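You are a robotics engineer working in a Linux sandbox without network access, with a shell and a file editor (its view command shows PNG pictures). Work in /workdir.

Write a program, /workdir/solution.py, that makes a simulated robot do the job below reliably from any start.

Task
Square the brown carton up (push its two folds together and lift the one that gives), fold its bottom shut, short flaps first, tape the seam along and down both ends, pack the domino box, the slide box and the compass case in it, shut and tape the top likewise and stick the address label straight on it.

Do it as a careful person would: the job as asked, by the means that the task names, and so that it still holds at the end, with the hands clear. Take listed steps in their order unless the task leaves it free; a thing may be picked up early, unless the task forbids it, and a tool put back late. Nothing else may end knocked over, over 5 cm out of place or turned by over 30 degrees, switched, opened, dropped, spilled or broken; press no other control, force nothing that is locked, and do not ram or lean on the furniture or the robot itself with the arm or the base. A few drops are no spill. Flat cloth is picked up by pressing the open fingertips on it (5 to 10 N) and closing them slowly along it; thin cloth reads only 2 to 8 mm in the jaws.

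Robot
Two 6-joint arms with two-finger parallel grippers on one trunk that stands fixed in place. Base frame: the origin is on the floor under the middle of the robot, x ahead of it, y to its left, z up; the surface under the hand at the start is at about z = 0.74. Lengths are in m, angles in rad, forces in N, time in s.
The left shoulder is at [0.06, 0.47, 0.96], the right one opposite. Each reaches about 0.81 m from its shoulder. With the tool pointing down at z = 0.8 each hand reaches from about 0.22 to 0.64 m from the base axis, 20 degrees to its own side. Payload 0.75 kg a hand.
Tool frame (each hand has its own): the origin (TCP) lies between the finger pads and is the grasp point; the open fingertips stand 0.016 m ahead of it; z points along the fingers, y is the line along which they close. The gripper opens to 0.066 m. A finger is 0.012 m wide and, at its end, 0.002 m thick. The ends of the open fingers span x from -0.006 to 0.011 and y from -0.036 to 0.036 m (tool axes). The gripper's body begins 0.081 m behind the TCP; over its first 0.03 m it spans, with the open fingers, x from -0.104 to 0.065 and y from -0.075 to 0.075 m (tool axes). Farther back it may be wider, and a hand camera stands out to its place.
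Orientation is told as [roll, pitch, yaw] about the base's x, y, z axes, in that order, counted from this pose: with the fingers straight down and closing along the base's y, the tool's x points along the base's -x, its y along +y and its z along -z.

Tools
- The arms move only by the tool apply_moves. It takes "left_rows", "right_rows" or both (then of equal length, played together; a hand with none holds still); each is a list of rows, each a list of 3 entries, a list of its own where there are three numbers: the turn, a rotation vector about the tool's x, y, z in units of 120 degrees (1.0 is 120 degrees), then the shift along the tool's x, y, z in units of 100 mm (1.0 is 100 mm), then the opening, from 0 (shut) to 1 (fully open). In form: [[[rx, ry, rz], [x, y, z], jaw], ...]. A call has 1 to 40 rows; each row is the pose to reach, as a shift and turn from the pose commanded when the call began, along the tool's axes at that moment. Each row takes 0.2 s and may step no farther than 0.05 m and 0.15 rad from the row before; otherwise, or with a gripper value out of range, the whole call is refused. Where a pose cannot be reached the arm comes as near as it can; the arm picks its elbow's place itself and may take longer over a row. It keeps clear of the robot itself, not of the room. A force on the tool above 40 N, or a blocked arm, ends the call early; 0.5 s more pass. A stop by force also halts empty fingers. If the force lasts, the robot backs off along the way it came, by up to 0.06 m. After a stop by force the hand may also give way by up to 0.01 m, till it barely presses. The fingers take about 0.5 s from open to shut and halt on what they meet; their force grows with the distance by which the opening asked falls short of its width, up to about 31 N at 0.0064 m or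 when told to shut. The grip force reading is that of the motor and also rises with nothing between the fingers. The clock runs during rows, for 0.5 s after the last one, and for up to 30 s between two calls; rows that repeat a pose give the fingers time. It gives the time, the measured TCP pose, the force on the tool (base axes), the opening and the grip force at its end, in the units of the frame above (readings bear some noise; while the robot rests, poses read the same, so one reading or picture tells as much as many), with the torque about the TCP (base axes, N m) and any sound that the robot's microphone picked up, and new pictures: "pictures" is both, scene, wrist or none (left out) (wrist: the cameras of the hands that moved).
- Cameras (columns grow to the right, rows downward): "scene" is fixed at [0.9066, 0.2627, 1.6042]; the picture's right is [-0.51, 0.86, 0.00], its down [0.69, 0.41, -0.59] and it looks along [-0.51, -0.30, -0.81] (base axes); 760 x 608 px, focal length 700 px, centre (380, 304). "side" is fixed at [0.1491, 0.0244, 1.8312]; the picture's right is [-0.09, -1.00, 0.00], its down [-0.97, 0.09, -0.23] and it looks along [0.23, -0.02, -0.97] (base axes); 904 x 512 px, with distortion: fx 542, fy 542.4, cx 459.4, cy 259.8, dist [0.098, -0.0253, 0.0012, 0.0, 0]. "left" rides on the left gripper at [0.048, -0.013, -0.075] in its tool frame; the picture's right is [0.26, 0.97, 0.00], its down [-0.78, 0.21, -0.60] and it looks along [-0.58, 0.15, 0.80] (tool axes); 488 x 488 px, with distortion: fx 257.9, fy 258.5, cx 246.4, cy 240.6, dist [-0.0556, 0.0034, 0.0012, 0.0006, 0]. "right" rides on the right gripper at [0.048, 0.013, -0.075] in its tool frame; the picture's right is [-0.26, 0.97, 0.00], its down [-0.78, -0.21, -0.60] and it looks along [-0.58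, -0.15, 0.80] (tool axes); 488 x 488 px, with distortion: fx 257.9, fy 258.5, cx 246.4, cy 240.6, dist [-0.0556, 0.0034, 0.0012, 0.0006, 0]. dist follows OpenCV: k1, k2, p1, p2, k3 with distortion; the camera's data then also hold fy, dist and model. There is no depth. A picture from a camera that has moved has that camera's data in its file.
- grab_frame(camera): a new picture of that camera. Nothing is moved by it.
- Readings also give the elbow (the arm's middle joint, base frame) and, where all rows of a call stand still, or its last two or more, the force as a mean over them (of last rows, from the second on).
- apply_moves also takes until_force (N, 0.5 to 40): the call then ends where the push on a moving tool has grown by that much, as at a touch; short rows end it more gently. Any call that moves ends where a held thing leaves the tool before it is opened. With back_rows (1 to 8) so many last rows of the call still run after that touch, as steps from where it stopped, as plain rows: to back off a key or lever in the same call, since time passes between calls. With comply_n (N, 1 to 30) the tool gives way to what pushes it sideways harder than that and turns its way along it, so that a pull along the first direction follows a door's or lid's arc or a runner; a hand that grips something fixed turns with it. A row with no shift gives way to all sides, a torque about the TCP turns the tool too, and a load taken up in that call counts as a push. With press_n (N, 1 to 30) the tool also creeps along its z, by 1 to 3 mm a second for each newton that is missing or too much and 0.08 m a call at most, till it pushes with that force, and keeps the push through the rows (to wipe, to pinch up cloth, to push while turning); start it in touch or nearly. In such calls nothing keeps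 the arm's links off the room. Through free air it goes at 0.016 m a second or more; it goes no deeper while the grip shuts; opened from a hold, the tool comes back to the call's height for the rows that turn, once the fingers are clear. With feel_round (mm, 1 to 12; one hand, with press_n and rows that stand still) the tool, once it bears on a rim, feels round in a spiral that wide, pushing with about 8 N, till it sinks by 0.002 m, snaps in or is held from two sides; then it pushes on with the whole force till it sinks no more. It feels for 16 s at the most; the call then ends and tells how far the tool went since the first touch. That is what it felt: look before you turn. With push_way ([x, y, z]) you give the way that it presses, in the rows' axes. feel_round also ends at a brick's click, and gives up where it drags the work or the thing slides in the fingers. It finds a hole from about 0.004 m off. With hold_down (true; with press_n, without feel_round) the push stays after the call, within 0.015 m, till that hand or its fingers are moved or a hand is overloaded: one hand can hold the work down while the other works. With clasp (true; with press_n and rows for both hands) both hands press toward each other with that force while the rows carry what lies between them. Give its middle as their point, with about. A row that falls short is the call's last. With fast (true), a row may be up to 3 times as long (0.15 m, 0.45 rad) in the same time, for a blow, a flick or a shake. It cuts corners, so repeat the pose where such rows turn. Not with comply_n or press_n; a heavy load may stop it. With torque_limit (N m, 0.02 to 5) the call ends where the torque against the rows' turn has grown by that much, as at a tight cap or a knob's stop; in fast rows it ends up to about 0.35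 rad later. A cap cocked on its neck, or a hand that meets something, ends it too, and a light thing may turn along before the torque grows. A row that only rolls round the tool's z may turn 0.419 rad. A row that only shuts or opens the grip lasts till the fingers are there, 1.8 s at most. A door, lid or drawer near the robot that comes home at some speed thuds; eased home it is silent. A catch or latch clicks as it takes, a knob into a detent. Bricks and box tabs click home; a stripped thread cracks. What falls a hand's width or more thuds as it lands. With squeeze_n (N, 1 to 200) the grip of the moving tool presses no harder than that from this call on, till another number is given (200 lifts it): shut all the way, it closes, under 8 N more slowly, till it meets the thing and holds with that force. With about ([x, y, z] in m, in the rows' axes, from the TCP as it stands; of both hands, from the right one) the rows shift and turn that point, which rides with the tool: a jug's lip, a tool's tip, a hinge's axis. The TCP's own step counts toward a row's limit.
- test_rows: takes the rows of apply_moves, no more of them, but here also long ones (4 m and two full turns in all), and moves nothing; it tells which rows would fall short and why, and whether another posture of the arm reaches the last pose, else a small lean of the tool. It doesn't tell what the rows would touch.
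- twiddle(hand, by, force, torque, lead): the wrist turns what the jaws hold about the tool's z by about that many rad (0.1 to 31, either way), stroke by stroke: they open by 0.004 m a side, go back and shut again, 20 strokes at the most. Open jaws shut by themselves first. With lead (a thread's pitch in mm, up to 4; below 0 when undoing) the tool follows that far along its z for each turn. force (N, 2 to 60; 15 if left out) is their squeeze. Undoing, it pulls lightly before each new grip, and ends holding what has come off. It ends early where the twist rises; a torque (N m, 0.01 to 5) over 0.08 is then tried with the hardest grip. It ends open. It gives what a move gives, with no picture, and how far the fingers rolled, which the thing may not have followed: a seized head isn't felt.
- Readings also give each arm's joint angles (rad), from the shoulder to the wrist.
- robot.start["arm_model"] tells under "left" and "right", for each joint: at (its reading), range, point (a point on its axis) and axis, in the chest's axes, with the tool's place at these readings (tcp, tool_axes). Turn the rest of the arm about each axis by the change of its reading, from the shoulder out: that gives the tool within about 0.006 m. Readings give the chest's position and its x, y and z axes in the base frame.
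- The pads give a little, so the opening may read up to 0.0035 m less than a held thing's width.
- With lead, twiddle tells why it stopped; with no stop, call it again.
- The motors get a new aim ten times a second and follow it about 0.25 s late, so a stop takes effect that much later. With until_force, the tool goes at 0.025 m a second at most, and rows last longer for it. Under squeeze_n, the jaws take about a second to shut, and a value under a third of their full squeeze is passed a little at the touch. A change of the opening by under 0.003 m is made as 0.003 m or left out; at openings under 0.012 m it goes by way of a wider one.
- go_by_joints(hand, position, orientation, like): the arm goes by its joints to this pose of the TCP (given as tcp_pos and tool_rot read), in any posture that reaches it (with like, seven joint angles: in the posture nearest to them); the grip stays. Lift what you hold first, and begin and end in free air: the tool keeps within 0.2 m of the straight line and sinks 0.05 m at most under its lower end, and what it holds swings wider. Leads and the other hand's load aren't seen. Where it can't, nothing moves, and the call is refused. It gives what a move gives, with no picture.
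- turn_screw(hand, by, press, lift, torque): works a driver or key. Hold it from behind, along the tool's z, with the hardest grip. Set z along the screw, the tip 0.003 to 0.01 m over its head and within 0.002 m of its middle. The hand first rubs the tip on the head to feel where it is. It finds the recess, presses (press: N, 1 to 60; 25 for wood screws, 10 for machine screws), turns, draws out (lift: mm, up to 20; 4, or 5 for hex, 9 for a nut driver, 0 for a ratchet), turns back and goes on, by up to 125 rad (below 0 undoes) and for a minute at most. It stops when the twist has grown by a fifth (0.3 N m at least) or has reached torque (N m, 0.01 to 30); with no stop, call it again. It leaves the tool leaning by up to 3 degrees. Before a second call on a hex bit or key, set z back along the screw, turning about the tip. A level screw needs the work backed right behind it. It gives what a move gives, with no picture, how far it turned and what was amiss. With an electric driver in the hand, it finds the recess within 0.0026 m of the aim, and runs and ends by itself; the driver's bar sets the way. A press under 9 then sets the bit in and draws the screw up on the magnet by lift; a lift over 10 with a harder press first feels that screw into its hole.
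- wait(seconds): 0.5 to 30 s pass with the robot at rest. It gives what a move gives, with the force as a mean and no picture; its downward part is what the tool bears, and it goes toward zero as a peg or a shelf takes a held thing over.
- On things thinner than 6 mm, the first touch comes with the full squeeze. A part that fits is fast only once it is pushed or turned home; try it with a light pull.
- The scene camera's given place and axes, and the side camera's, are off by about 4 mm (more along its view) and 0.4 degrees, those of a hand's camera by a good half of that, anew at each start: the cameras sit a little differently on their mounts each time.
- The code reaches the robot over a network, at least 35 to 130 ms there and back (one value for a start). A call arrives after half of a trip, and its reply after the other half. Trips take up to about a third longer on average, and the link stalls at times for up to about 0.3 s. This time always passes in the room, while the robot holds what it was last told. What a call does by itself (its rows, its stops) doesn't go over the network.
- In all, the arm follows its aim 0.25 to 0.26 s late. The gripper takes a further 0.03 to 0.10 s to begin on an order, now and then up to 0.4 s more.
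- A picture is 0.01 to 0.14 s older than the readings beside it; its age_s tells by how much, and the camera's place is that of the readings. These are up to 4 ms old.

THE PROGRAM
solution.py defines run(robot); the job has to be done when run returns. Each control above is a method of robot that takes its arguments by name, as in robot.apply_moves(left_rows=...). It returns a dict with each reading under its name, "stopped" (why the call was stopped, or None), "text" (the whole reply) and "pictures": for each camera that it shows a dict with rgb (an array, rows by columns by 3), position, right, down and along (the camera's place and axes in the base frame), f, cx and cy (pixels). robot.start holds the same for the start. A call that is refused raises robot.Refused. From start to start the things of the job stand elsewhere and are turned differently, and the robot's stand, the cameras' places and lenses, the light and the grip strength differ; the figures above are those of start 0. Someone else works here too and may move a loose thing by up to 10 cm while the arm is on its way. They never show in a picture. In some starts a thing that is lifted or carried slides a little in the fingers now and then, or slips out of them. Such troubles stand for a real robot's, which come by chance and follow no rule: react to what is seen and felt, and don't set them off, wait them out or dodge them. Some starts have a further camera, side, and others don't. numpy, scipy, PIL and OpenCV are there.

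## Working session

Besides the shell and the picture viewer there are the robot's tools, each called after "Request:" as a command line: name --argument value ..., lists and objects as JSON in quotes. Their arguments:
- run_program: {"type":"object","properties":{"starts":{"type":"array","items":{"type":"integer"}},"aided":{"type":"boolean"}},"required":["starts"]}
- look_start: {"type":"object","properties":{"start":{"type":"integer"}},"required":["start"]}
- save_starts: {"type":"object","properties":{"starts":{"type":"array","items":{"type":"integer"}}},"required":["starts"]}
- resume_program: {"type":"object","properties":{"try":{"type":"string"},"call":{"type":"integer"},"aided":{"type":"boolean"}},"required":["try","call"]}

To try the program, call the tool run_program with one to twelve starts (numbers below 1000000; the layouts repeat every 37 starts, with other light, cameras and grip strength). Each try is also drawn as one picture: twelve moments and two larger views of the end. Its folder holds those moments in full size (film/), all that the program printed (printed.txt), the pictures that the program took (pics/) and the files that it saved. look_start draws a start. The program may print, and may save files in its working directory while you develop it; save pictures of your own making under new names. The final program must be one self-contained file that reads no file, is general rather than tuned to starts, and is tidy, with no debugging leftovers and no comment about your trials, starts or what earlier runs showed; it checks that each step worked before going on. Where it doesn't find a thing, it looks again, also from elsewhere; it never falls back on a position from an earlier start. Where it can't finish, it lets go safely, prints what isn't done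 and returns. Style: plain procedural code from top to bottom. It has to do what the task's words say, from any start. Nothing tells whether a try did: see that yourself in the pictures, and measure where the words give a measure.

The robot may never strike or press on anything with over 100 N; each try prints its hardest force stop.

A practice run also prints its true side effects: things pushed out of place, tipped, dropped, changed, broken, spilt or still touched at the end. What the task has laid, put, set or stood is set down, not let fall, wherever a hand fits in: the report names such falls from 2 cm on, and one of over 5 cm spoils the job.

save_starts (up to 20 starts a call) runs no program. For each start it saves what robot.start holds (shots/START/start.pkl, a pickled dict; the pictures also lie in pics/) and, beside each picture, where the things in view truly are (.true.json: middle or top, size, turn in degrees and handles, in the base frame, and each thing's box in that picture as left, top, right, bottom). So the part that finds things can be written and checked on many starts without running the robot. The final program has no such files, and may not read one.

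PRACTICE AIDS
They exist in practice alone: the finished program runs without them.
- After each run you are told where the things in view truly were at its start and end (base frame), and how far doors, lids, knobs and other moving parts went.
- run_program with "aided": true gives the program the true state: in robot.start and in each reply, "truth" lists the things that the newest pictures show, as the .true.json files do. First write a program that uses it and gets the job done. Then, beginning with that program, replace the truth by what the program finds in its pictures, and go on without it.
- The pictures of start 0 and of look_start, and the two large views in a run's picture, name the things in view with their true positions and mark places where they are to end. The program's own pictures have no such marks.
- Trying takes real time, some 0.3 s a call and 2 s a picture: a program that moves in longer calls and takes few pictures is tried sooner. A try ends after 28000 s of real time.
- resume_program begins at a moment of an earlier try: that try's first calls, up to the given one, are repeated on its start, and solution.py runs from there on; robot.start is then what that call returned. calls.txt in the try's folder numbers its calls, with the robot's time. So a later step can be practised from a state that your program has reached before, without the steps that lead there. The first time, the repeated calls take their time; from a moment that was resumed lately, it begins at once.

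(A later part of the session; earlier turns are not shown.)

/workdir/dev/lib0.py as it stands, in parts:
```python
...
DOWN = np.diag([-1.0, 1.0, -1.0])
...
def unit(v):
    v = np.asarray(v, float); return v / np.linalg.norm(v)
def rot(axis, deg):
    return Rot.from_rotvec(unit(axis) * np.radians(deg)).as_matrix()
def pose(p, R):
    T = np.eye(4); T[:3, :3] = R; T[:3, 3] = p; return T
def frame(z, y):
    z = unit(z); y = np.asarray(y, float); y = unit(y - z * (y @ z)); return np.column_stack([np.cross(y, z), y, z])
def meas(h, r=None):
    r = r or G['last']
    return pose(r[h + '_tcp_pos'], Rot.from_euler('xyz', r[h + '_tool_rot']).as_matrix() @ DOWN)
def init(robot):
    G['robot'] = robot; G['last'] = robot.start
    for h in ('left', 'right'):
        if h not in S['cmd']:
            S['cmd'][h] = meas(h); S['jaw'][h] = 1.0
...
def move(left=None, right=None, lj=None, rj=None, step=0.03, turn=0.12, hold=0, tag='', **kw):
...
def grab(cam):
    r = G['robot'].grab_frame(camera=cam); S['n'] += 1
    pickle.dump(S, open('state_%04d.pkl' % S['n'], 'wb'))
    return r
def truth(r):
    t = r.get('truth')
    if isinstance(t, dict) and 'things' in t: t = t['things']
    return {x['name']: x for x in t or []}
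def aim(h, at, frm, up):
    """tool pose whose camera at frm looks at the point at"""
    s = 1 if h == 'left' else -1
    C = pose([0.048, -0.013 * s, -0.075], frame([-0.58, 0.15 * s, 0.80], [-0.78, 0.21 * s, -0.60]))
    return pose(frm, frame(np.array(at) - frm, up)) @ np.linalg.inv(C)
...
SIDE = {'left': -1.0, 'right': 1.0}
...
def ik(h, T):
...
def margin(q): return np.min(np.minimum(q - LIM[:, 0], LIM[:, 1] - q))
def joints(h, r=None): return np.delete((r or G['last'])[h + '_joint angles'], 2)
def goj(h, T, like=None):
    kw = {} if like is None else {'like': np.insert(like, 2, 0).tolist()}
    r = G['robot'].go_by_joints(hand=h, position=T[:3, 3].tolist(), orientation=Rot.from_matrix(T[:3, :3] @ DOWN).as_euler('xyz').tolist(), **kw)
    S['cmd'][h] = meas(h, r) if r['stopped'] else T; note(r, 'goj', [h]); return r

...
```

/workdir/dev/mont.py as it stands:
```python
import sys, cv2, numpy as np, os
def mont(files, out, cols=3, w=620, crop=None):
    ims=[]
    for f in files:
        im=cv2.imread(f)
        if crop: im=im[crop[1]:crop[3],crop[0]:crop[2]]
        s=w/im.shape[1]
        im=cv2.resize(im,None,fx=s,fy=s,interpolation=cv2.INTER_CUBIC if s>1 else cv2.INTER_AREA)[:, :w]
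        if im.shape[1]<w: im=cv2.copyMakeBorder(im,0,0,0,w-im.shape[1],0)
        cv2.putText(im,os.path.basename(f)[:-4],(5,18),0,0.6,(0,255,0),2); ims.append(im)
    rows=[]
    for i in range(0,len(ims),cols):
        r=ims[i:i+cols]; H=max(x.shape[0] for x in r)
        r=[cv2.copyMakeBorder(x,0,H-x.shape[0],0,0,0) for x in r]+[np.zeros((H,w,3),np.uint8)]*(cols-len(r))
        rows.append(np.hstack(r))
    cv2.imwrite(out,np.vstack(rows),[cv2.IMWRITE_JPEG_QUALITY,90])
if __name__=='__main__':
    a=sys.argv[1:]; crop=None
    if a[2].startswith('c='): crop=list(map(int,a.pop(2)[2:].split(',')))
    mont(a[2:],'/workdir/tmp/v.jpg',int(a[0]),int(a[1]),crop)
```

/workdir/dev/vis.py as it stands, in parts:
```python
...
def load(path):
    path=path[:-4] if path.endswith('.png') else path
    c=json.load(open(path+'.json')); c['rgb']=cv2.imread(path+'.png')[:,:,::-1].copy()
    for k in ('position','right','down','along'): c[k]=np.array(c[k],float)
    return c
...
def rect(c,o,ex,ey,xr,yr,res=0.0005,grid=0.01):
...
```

Request:
run_program --starts '[9]' --aided true

```text
start 9: the program ran to its end; ended at 31 s after 24 calls; force stops 0; side effects: lot label feed is still touched; picture: runs/006_start9/film.png
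truly, at the start (base frame, m): brown carton middle [0.45, 0.067, 0.742], turned -90.0 degrees; domino box middle [0.402, 0.382, 0.758], turned 126.0 degrees; brown carton inside top [0.408, 0.067, 0.818], turned -90.0 degrees; slide box middle [0.284, 0.271, 0.758], turned -89.0 degrees; compass case middle [0.492, -0.448, 0.755], turned -164.0 degrees; address label middle [0.526, 0.308, 0.815], turned -90.0 degrees; brown carton back bottom flap middle [0.364, -0.082, 0.751], turned to 0.0 degrees (shut 90.0, open 0.0); label feeder middle [0.561, 0.307, 0.777], turned -90.0 degrees; brown carton back wall middle [0.45, -0.082, 0.751], turned to 178.0 degrees (shut 90.0, open 0.0); brown carton front bottom flap middle [0.364, 0.067, 0.742], turned to 0.0 degrees (shut 90.0, open 0.0); brown carton back top flap middle [0.536, -0.082, 0.751], turned to 0.0 degrees (shut 90.0, open 0.0); brown carton left bottom flap middle [0.368, 0.103, 0.748], turned to 0.0 degrees (shut 90.0, open 0.0); blue tape gun middle [0.454, -0.304, 0.769], turned 10.0 degrees; brown carton left wall middle [0.45, 0.103, 0.748], turned to 2.0 degrees (shut 90.0, open 0.0); brown carton front top flap middle [0.536, 0.067, 0.742], turned to 0.0 degrees (shut 90.0, open 0.0); brown carton left top flap middle [0.532, 0.103, 0.748], turned to 0.0 degrees (shut 90.0, open 0.0)
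truly, at the end (base frame, m): brown carton middle [0.455, 0.078, 0.742], turned -91.0 degrees; domino box middle [0.402, 0.382, 0.758], turned 126.0 degrees; brown carton inside top [0.413, 0.079, 0.818], turned -91.0 degrees; slide box middle [0.284, 0.271, 0.758], turned -89.0 degrees; compass case middle [0.492, -0.448, 0.755], turned -164.0 degrees; address label middle [0.526, 0.307, 0.815], turned -90.0 degrees; brown carton left wall middle [0.456, 0.113, 0.748], turned to 2.0 degrees (shut 90.0, open 0.0); brown carton back wall middle [0.451, -0.072, 0.751], turned to 178.0 degrees (shut 90.0, open 0.0); brown carton left bottom flap middle [0.374, 0.115, 0.748], turned to 0.0 degrees (shut 90.0, open 0.0); brown carton left top flap middle [0.538, 0.111, 0.748], turned to 0.0 degrees (shut 90.0, open 0.0); brown carton back bottom flap middle [0.365, -0.07, 0.751], turned to 0.0 degrees (shut 90.0, open 0.0); brown carton back top flap middle [0.538, -0.074, 0.751], turned to 0.0 degrees (shut 90.0, open 0.0); label feeder middle [0.561, 0.307, 0.777], turned -90.0 degrees; brown carton front bottom flap middle [0.369, 0.08, 0.742], turned to -0.0 degrees (shut 90.0, open 0.0); brown carton front top flap middle [0.541, 0.076, 0.742], turned to -0.0 degrees (shut 90.0, open 0.0); blue tape gun middle [0.453, -0.315, 0.769], turned 9.0 degrees
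truly, parts that move: brown carton back bottom flap turns from 90 (shut) to 0 (open) degrees: 0 at the start, 0 to 0 on the way, 0 at the end; brown carton back wall turns from 90 (shut) to 0 (open) degrees: 178 at the start, 178 to 178 on the way, 178 at the end; brown carton front bottom flap turns from 90 (shut) to 0 (open) degrees: 0 at the start, 0 to 0 on the way, -0 at the end; brown carton back top flap turns from 90 (shut) to 0 (open) degrees: 0 at the start, 0 to 0 on the way, 0 at the end; brown carton left bottom flap turns from 90 (shut) to 0 (open) degrees: 0 at the start, 0 to 0 on the way, 0 at the end; brown carton left wall turns from 90 (shut) to 0 (open) degrees: 2 at the start, 2 to 2 on the way, 2 at the end; brown carton front top flap turns from 90 (shut) to 0 (open) degrees: 0 at the start, 0 to 0 on the way, -0 at the end; brown carton left top flap turns from 90 (shut) to 0 (open) degrees: 0 at the start, 0 to 0 on the way, 0 at the end
 3.2 -9.7 -7.8] r[ 0.1  1.  -1.6] F[ 1.  -3.9  0.1] w0.0462
     T brown carton [0.454, 0.071, 0.745] yaw -90.0 tilt 2 [0.74, 0.751] 
     A Kbf=0 Ktf=0 Kw=178 fbf=0 ftf=0 lbf=0 ltf=0 lw=2
#7  t=11.4 | r p[ 0.444 -0.186  0.774] e[ -5.9  -0.1 -10.7] r[-0.   1.4 -0.1] F[ 0.4 -0.1 -2.4] w0.0460
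     T brown carton [0.455, 0.078, 0.742] yaw -91.0 tilt 0 [0.74, 0.743] 
     A Kbf=0 Ktf=0 Kw=178 fbf=0 ftf=0 lbf=0 ltf=0 lw=2
#9  t=12.8 | r p[ 0.445 -0.179  0.798] e[ -4.8  -2.9 -11.1] r[-0.1  1.5 -0.1] F[ 0.   0.5 -3.4] w0.0460
     T brown carton [0.455, 0.078, 0.742] yaw -91.0 tilt 0 [0.74, 0.743] 
     A Kbf=0 Ktf=0 Kw=178 fbf=0 ftf=0 lbf=0 ltf=0 lw=2
#11  t=14.2 | r p[ 0.446 -0.158  0.819] e[ -4.3  -2.1 -11.6] r[-0.2  1.5  0. ] F[ 0.8  0.5 -2.5] w0.0460
     T brown carton [0.455, 0.078, 0.742] yaw -91.0 tilt 0 [0.74, 0.743] 
     A Kbf=0 Ktf=0 Kw=178 fbf=0 ftf=0 lbf=0 ltf=0 lw=2
#13  t=15.9 | r p[ 0.447 -0.127  0.845] e[-2.9 -2.1 -9. ] r[-0.2  1.2 -0. ] F[-1.2 -0.1 -1.9] w0.0460
     T brown carton [0.455, 0.078, 0.742] yaw -91.0 tilt 0 [0.74, 0.743] 
     A Kbf=0 Ktf=0 Kw=178 fbf=0 ftf=0 lbf=0 ltf=0 lw=2
#15  t=17.5 | r p[ 0.449 -0.089  0.871] e[-0.8 -0.7  2. ] r[ 0.5  0.1 -0. ] F[-4.6 -2.4 -0.2] w0.0460
     T brown carton [0.455, 0.078, 0.742] yaw -91.0 tilt 0 [0.74, 0.743] 
     A Kbf=0 Ktf=0 Kw=178 fbf=0 ftf=0 lbf=0 ltf=0 lw=2
#17  t=19.1 | r p[ 0.448 -0.051  0.876] e[-1.8 -1.2  1.5] r[ 0.4  0.2 -0. ] F[-3.9 -3.7  0.3] w0.0460
     T brown carton [0.455, 0.078, 0.742] yaw -91.0 tilt 0 [0.74, 0.743] 
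     A Kbf=0 Ktf=0 Kw=178 fbf=0 ftf=0 lbf=0 ltf=0 lw=2
#19  t=20.6 | r p[ 0.449 -0.025  0.874] e[-0.7 -1.2  1.6] r[ 0.4  0.2 -0. ] F[-4.8 -4.3 -0.5] w0.0460
     T brown carton [0.455, 0.078, 0.742] yaw -91.0 tilt 0 [0.74, 0.743] 
     A Kbf=0 Ktf=0 Kw=178 fbf=0 ftf=0 lbf=0 ltf=0 lw=2
#21  t=22.0 | r p[0.45  0.    0.868] e[-0.3 -1.   2.3] r[0.3 0.1 0. ] F[-4.4 -4.2 -0.6] w0.0460
     T brown carton [0.455, 0.078, 0.742] yaw -91.0 tilt 0 [0.74, 0.743] 
     A Kbf=0 Ktf=0 Kw=178 fbf=0 ftf=0 lbf=0 ltf=0 lw=2
#23  t=25.2 | r p[ 0.449 -0.099  0.855] e[ -1.4  -0.3 -10.2] r[-0.4  1.   0.2] F[ 5.   3.3 -0.9] w0.0460
     T brown carton [0.455, 0.078, 0.742] yaw -91.0 tilt 0 [0.74, 0.743] 
     A Kbf=0 Ktf=0 Kw=178 fbf=0 ftf=0 lbf=0 ltf=0 lw=2
#24  t=30.6 | l p[0.446 0.202 0.759] e[-4.4 -8.1 -3. ] r[ 0.2 -0.2 -1.9] F[ 0.3 -3.5 -0.7] w0.0458
     T brown carton [0.455, 0.078, 0.742] yaw -91.0 tilt 0 [0.74, 0.743] 
     A Kbf=0 Ktf=0 Kw=178 fbf=0 ftf=0 lbf=0 ltf=0 lw=2
```

```bash
cd /workdir/runs/006_start9; head -14 printed.txt; ls pics/*.png | tr '\n' ' '; python3 /workdir/dev/mont.py 3 600 $(ls pics/*_right.png | sed -n 3,4p) $(ls pics/*_side.png | sed -n 2p) $(ls pics/*_left.png | sed -n 3,4p) $(ls pics/*_scene.png | sed -n 3p)
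```

```text
[ 0.    -0.866  0.5  ] [-0.      0.9063  0.4226]
#1  t=3.4 | l p[0.453 0.201 0.909] e[2.9 0.8 5.3] r[ 0.1 -0.7 -0.5] F[ 0.4 -0.6  1.4] w0.0460 | r p[ 0.449 -0.213  0.901] e[-1.4  1.4 -3.9] r[-0.1  0.6  0.8] F[ 4.9  2.  -0.7] w0.0460
#2  t=5.2 | l p[0.454 0.199 0.78 ] e[ 3.7 -0.8  5.8] r[-0.1 -0.6 -0.4] F[ 0.4 -0.1  1.2] w0.0460 | r p[ 0.451 -0.21   0.781] e[1.3 4.6 6.9] r[ 0.9 -0.4  0.3] F[0.6 0.8 2.5] w0.0460
#3  t=7.2 | l p[0.451 0.197 0.759] e[ 1.1 -2.7  7.8] r[-0.2 -0.6 -1. ] F[-7.9  3.2 10.4] w0.0460 | r p[ 0.45  -0.202  0.763] e[-0.4 12.5 11.6] r[ 1.3 -1.4  2.2] F[-4.   1.   9.2] w0.0460
     T brown carton [0.45, 0.068, 0.744] yaw -90.0 tilt 1 [0.74, 0.749] 
     A Kbf=0 Ktf=0 Kw=178 lbf=0 ltf=0 lw=2 rbf=0 rtf=0
#4  t=9.3 | l p[0.456 0.194 0.759] e[ 6.  13.5  7. ] r[0.3 0.1 1. ] F[-19.4  15.   18.1] w0.0460 | r p[ 0.455 -0.198  0.762] e[  5.2 -10.7   7. ] r[ 0.5 -0.3 -0.1] F[ -8.3 -11.3  12.4] w0.0467
     T brown carton [0.453, 0.071, 0.746] yaw -90.0 tilt 2 [0.74, 0.751] 
     A Kbf=0 Ktf=0 Kw=178 fbf=0 ftf=0 lbf=0 ltf=0 lw=2
#5  t=10.3 | r p[ 0.453 -0.198  0.762] e[ 3.2 -9.7 -7.8] r[ 0.1  1.  -1.6] F[ 1.  -3.9  0.1] w0.0462
     T brown carton [0.454, 0.071, 0.745] yaw -90.0 tilt 2 [0.74, 0.751] 
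     A Kbf=0 Ktf=0 Kw=178 fbf=0 ftf=0 lbf=0 ltf=0 lw=2
#7  t=11.4 | r p[ 0.444 -0.186  0.774] e[ -5.9  -0.1 -10.7] r[-0.   1.4 -0.1] F[ 0.4 -0.1 -2.4] w0.0460
     T brown carton [0.455, 0.078, 0.742] yaw -91.0 tilt 0 [0.74, 0.743] 
pics/000_left.png pics/000_right.png pics/000_scene.png pics/000_side.png pics/002_left.png pics/002_right.png pics/004_left.png pics/004_right.png pics/004_scene.png pics/005_left.png pics/005_right.png pics/005_scene.png pics/007_side.png pics/009_side.png pics/010_scene.png pics/011_side.png pics/013_side.png pics/015_side.png pics/017_side.png pics/018_scene.png pics/019_side.png pics/021_side.png pics/022_scene.png pics/023_side.png pics/024_scene.png pics/025_scene.png 
```

View /workdir/tmp/v.jpg

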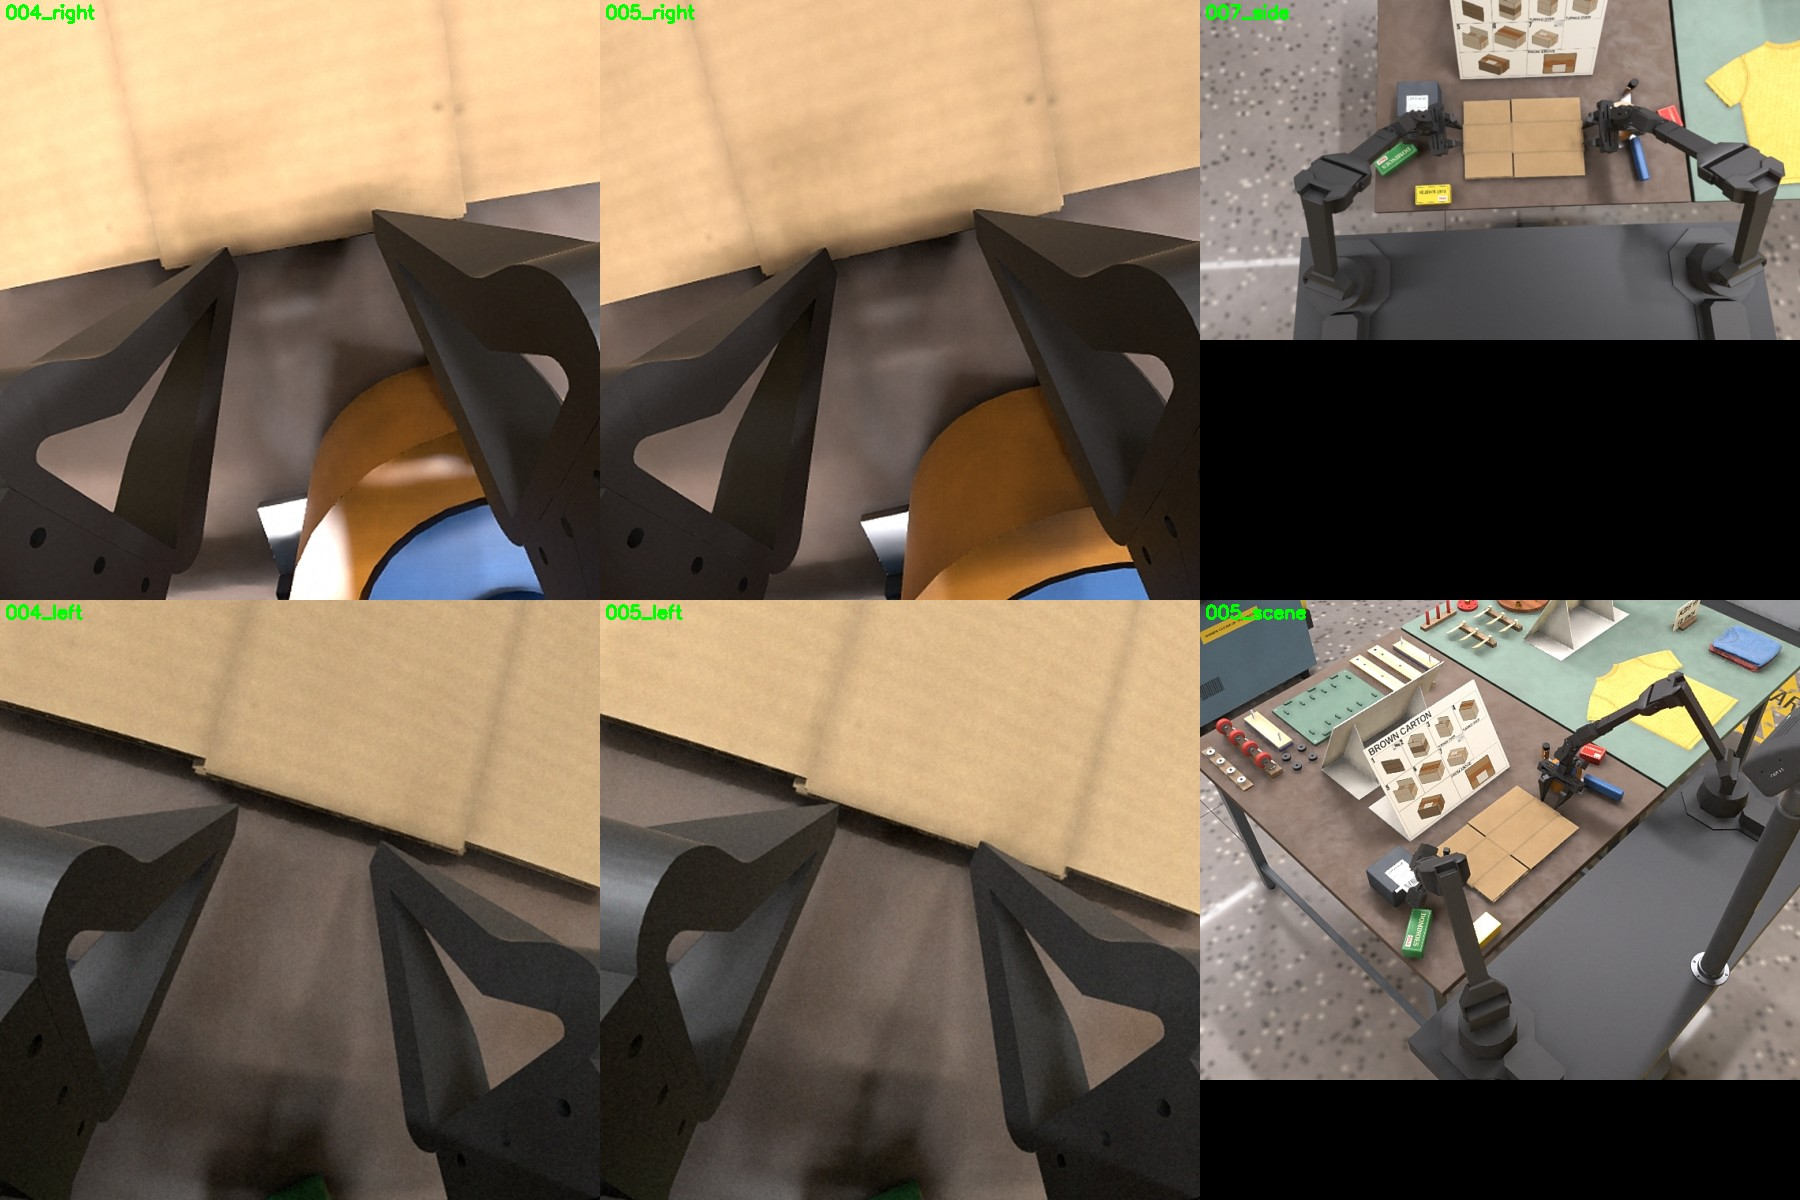

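```bash
cd /workdir/dev; cat > e4.py <<'E'
def run(robot):
    init(robot)
    P=np.array([0.40,-0.08,0.95])
    L=aim('left',P+[0,0,0.06],P+[0,0.26,0.07],[0,0,1])
    L=pose([0.39,0.12,0.97],frame([0,-np.sin(0.7),-np.cos(0.7)],[1,0,0]))
    print(ik('left',L))
    move(left=L, right=pose(P,DOWN), hold=2); grab('left')
    move(right=pose(P,rot(Z,90)@DOWN), hold=2); grab('left')
    move(rj=0, hold=2); grab('left')
    move(right=pose(P,DOWN), hold=2); grab('left')
    move(right=pose(P,rot(Z,-90)@DOWN), hold=2); grab('left')
    move(right=pose(P+[0,0.05,0.06],frame([0,1,0],[-1,0,0])),rj=1, hold=2); grab('left')
E
cat lib0.py e4.py > ../solution.py
```

```text
(no output)
```

Request:
run_program --starts '[9]'

```text
start 9: the program ran to its end; ended at 21 s after 12 calls; force stops 0; side effects: none; picture: runs/007_start9/film.png
truly, at the start (base frame, m): brown carton middle [0.45, 0.067, 0.742], turned -90.0 degrees; domino box middle [0.402, 0.382, 0.758], turned 126.0 degrees; brown carton inside top [0.408, 0.067, 0.818], turned -90.0 degrees; slide box middle [0.284, 0.271, 0.758], turned -89.0 degrees; compass case middle [0.492, -0.448, 0.755], turned -164.0 degrees; address label middle [0.526, 0.308, 0.815], turned -90.0 degrees; brown carton back bottom flap middle [0.364, -0.082, 0.751], turned to 0.0 degrees (shut 90.0, open 0.0); label feeder middle [0.561, 0.307, 0.777], turned -90.0 degrees; brown carton back wall middle [0.45, -0.082, 0.751], turned to 178.0 degrees (shut 90.0, open 0.0); brown carton front bottom flap middle [0.364, 0.067, 0.742], turned to 0.0 degrees (shut 90.0, open 0.0); brown carton back top flap middle [0.536, -0.082, 0.751], turned to 0.0 degrees (shut 90.0, open 0.0); brown carton left bottom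 flap middle [0.368, 0.103, 0.748], turned to 0.0 degrees (shut 90.0, open 0.0); blue tape gun middle [0.454, -0.304, 0.769], turned 10.0 degrees; brown carton left wall middle [0.45, 0.103, 0.748], turned to 2.0 degrees (shut 90.0, open 0.0); brown carton front top flap middle [0.536, 0.067, 0.742], turned to 0.0 degrees (shut 90.0, open 0.0); brown carton left top flap middle [0.532, 0.103, 0.748], turned to 0.0 degrees (shut 90.0, open 0.0)
truly, at the end (base frame, m): domino box middle [0.402, 0.382, 0.758], turned 126.0 degrees; brown carton inside top [0.408, 0.067, 0.818], turned -90.0 degrees; slide box middle [0.284, 0.271, 0.758], turned -89.0 degrees; compass case middle [0.492, -0.448, 0.755], turned -164.0 degrees; address label middle [0.526, 0.308, 0.815], turned -90.0 degrees; brown carton left bottom flap middle [0.368, 0.103, 0.748], turned to 0.0 degrees (shut 90.0, open 0.0); brown carton back bottom flap middle [0.364, -0.082, 0.751], turned to 0.0 degrees (shut 90.0, open 0.0); brown carton back wall middle [0.45, -0.082, 0.751], turned to 178.0 degrees (shut 90.0, open 0.0); brown carton left wall middle [0.45, 0.103, 0.748], turned to 2.0 degrees (shut 90.0, open 0.0); brown carton front bottom flap middle [0.364, 0.067, 0.742], turned to 0.0 degrees (shut 90.0, open 0.0); brown carton left top flap middle [0.532, 0.103, 0.748], turned to 0.0 degrees (shut 90.0, open 0.0); brown carton back top flap middle [0.536, -0.082, 0.751], turned to 0.0 degrees (shut 90.0, open 0.0); brown carton front top flap middle [0.536, 0.067, 0.742], turned to 0.0 degrees (shut 90.0, open 0.0); label feeder middle [0.561, 0.307, 0.777], turned -90.0 degrees; blue tape gun middle [0.454, -0.304, 0.769], turned 10.0 degrees; leaflet middle [0.749, -0.022, 0.873],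 turned -90.0 degrees
truly, parts that move: brown carton back bottom flap turns from 90 (shut) to 0 (open) degrees: 0 at the start, 0 to 0 on the way, 0 at the end; brown carton back wall turns from 90 (shut) to 0 (open) degrees: 178 at the start, 178 to 178 on the way, 178 at the end; brown carton front bottom flap turns from 90 (shut) to 0 (open) degrees: 0 at the start, 0 to 0 on the way, 0 at the end; brown carton back top flap turns from 90 (shut) to 0 (open) degrees: 0 at the start, 0 to 0 on the way, 0 at the end; brown carton left bottom flap turns from 90 (shut) to 0 (open) degrees: 0 at the start, 0 to 0 on the way, 0 at the end; brown carton left wall turns from 90 (shut) to 0 (open) degrees: 2 at the start, 2 to 2 on the way, 2 at the end; brown carton front top flap turns from 90 (shut) to 0 (open) degrees: 0 at the start, 0 to 0 on the way, 0 at the end; brown carton left top flap turns from 90 (shut) to 0 (open) degrees: 0 at the start, 0 to 0 on the way, 0 at the end
[array([ 0.5908,  0.2128,  1.762 ,  0.7606,  0.8884, -1.3914]), array([ 0.5908,  0.2128,  1.762 , -2.381 , -0.8884,  1.7502])]
#1  t=4.0 | l p[0.389 0.122 0.968] e[-1.3  1.8 -1.6] r[ 0.3 -0.4 -0.3] F[-3.6  1.4 -0.6] w0.0659 | r p[ 0.397 -0.08   0.952] e[-2.6  0.4  2.5] r[ 0.   0.1 -0.2] F[-4.5 -5.4 -1.3] w0.0659
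#3  t=7.8 | r p[ 0.399 -0.079  0.952] e[-1.   0.8  2.4] r[ 0.2 -0.1  0. ] F[-1.4 -0.6 -0.5] w0.0659
#5  t=9.4 | r p[ 0.399 -0.079  0.952] e[-0.9  0.8  2.3] r[ 0.2 -0.1  0. ] F[-1.2 -2.2 -0.3] w0.0000
#7  t=13.2 | r p[ 0.399 -0.079  0.952] e[-1.1  0.7  2.2] r[0.2 0.  0.2] F[-3.9 -4.3 -0.5] w0.0000
#9  t=17.1 | r p[ 0.399 -0.079  0.952] e[-0.6  0.8  2.2] r[ 0.2 -0.1  0.1] F[-2.1 -2.3 -0.3] w0.0000
#11  t=20.9 | r p[ 0.399 -0.049  0.979] e[ -0.7 -19.1 -31.4] r[ -1.   57.5 -58.3] F[ 1.5  3.6 -1. ] w0.0659
     ['right hand out of reach, approached as far as the arm can: row 16 (row 16: joint 6 at its end (1 is at the shoulder); short by 0.001 m and 0.14 rad)']
```

```bash
cd /workdir/dev; python3 - <<'E'
from vis import *
import glob,re
exec(open('lib0.py').read())
d=sorted(glob.glob('../runs/*'))[-1]; print(d)
fs=sorted(glob.glob(d+'/pics/*_left.png'))[1:]
P=np.array([0.40,-0.08,0.95])
Ts=[pose(P,DOWN),pose(P,rot(Z,90)@DOWN),pose(P,rot(Z,90)@DOWN),pose(P,DOWN),pose(P,rot(Z,-90)@DOWN),pose(P+[0,0.05,0.06],frame([0,1,0],[-1,0,0]))]
ims=[]
for f,T,k in zip(fs,Ts,range(6)):
    R=T[:3,:3]
    if k in (0,3): im=rect(load(f),T[:3,3]+R[:,1]*(0.033 if k==0 else 0),R[:,0],-R[:,2],(-0.125,0.125),(-0.04,0.21),0.0004)
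    elif k<5: im=rect(load(f),T[:3,3],R[:,1],-R[:,2],(-0.125,0.125),(-0.04,0.21),0.0004)
    else: im=rect(load(f),T[:3,3]-0.085*R[:,2],R[:,1],R[:,0],(-0.125,0.125),(-0.125,0.125),0.0004)
    ims.append(im[:625,:625])
cv2.imwrite('../tmp/a.png',np.vstack([np.hstack(ims[:3]),np.hstack(ims[3:])]))
E
```

```text
../runs/007_start9
```

View /workdir/tmp/a.png

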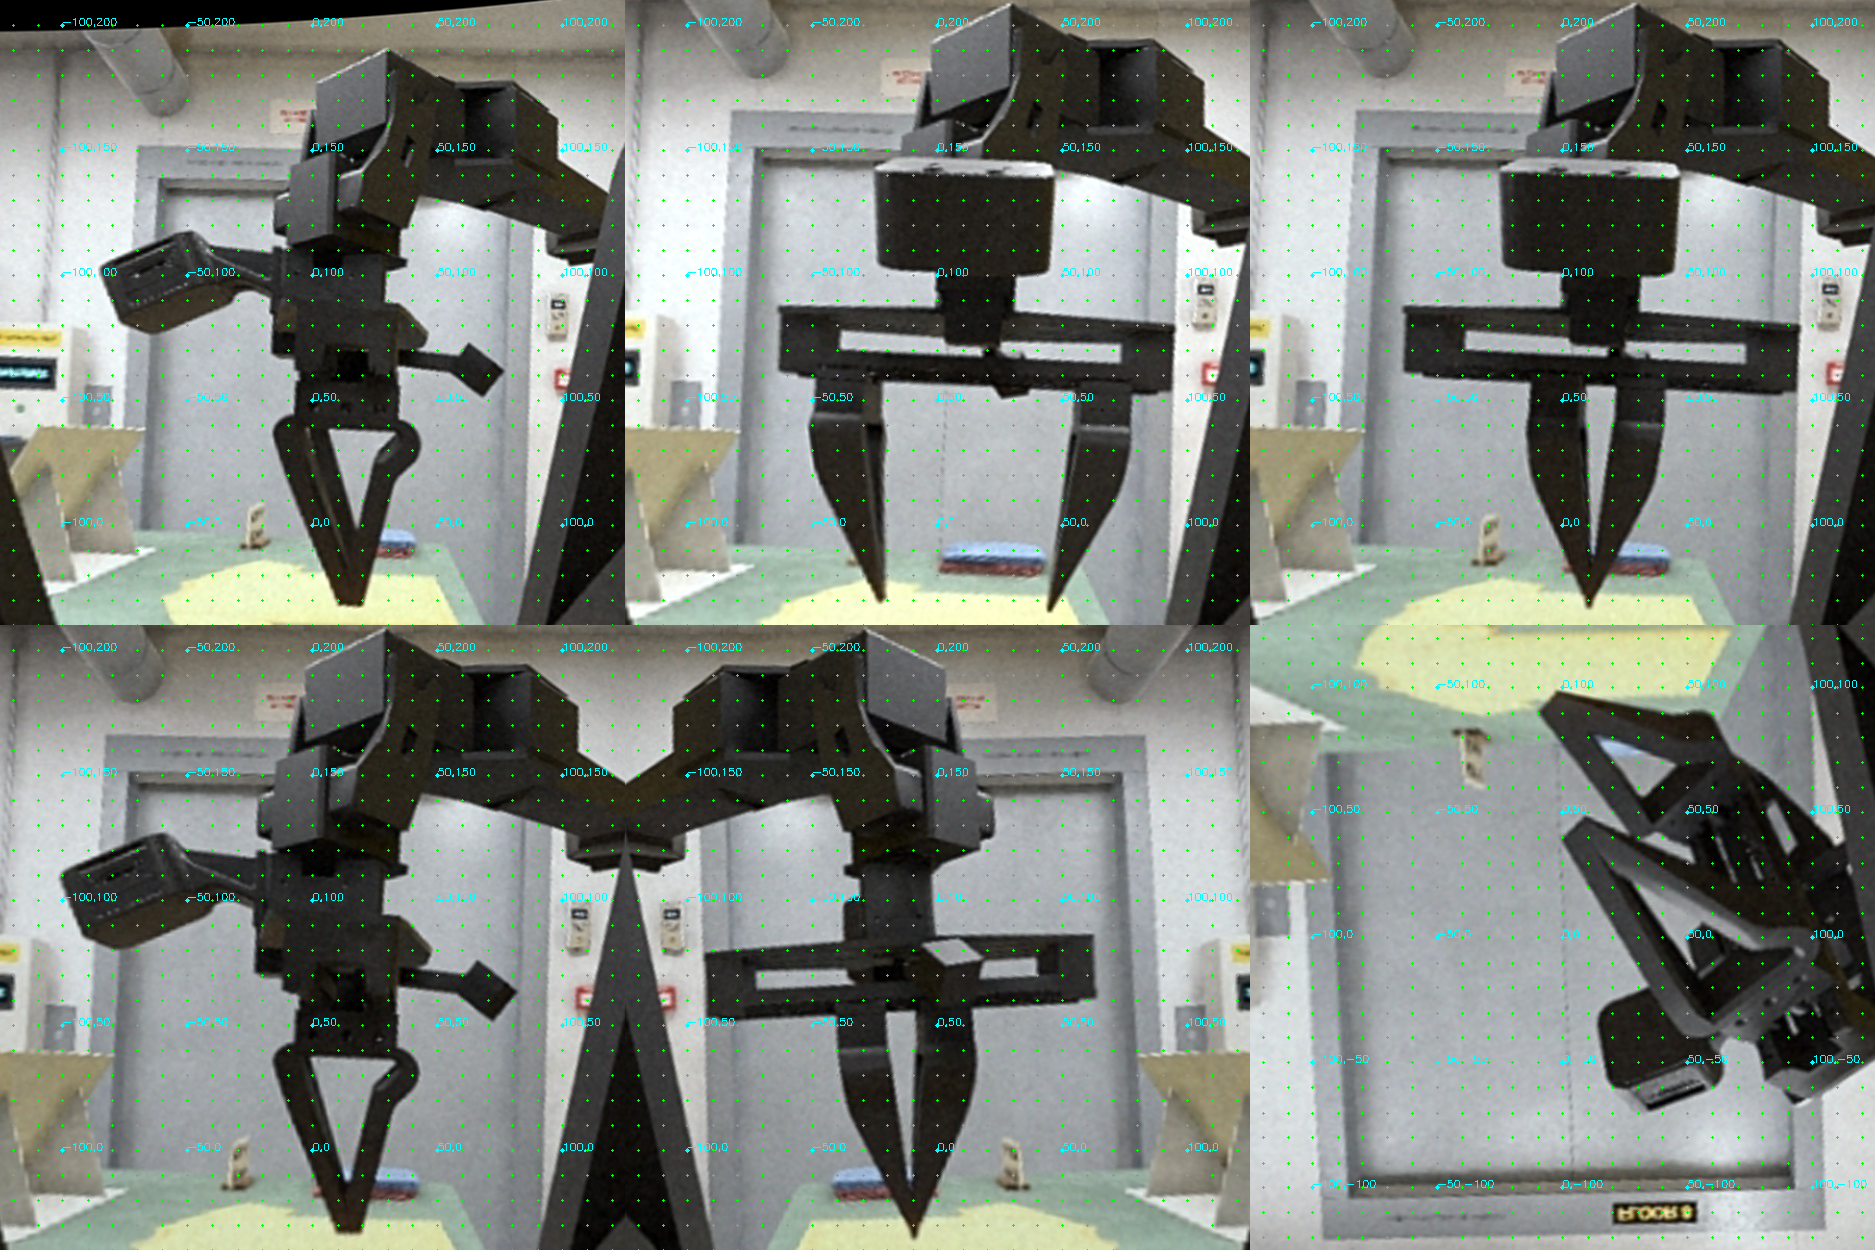

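```bash
cd /workdir/dev; cat > e5.py <<'E'
def run(robot):
    init(robot)
    c=truth(robot.start)['brown carton']; a=np.radians(c['yaw']); u=np.array([np.cos(a),np.sin(a),0]); v=np.cross(Z,u)
    o=np.array([*c['centre'][:2],0.745])+0.075*u
    rng=np.random.default_rng(1); log=[]
    for h in ('left','right'):
        s=SIDE[h]; other='left' if h=='right' else 'right'
        move(**{other:pose([0.35,0.42*s,1.0],DOWN)})
        n=0
        while n<22:
            p=np.array([rng.uniform(0.3,0.5),-s*rng.uniform(-0.1,0.3),rng.uniform(0.87,1.05)])
            R=rot(Z,rng.uniform(-100,100)+s*45)@rot([0,1,0],rng.uniform(-45,45))@rot([1,0,0],rng.uniform(-35,35))@DOWN
            if rng.random()<0.4: R=R@rot(Z,180)
            T=pose(p,R); q=ik(h,T)
            if not q or margin(q[0])<0.15 or q[0][2]<0.6: continue
            cam=p+R@[0.048,0.013*s,-0.075]; al=R@[-0.58,-0.15*s,0.8]
            if unit(o-cam)@unit(al+0.35*R[:,0])<0.93: continue
            if (p-0.2*R[:,2])[0]>0.58: continue
            try: goj(h,T,q[0])
            except robot.Refused as e: print(e); continue
            r=move(**{h:T},pictures='wrist'); n+=1
            log.append((h,r['pictures'][h],joints(h),meas(h),T,r[h+'_wrist_force'],r[h+'_ft_torque']))
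        goj(h,pose([0.35,-0.42*s,1.0],DOWN),ik(h,pose([0.35,-0.42*s,1.0],DOWN))[0])
    pickle.dump(log,open('calib.pkl','wb'))
E
cat lib0.py e5.py > ../solution.py
```

```text
(no output)
```

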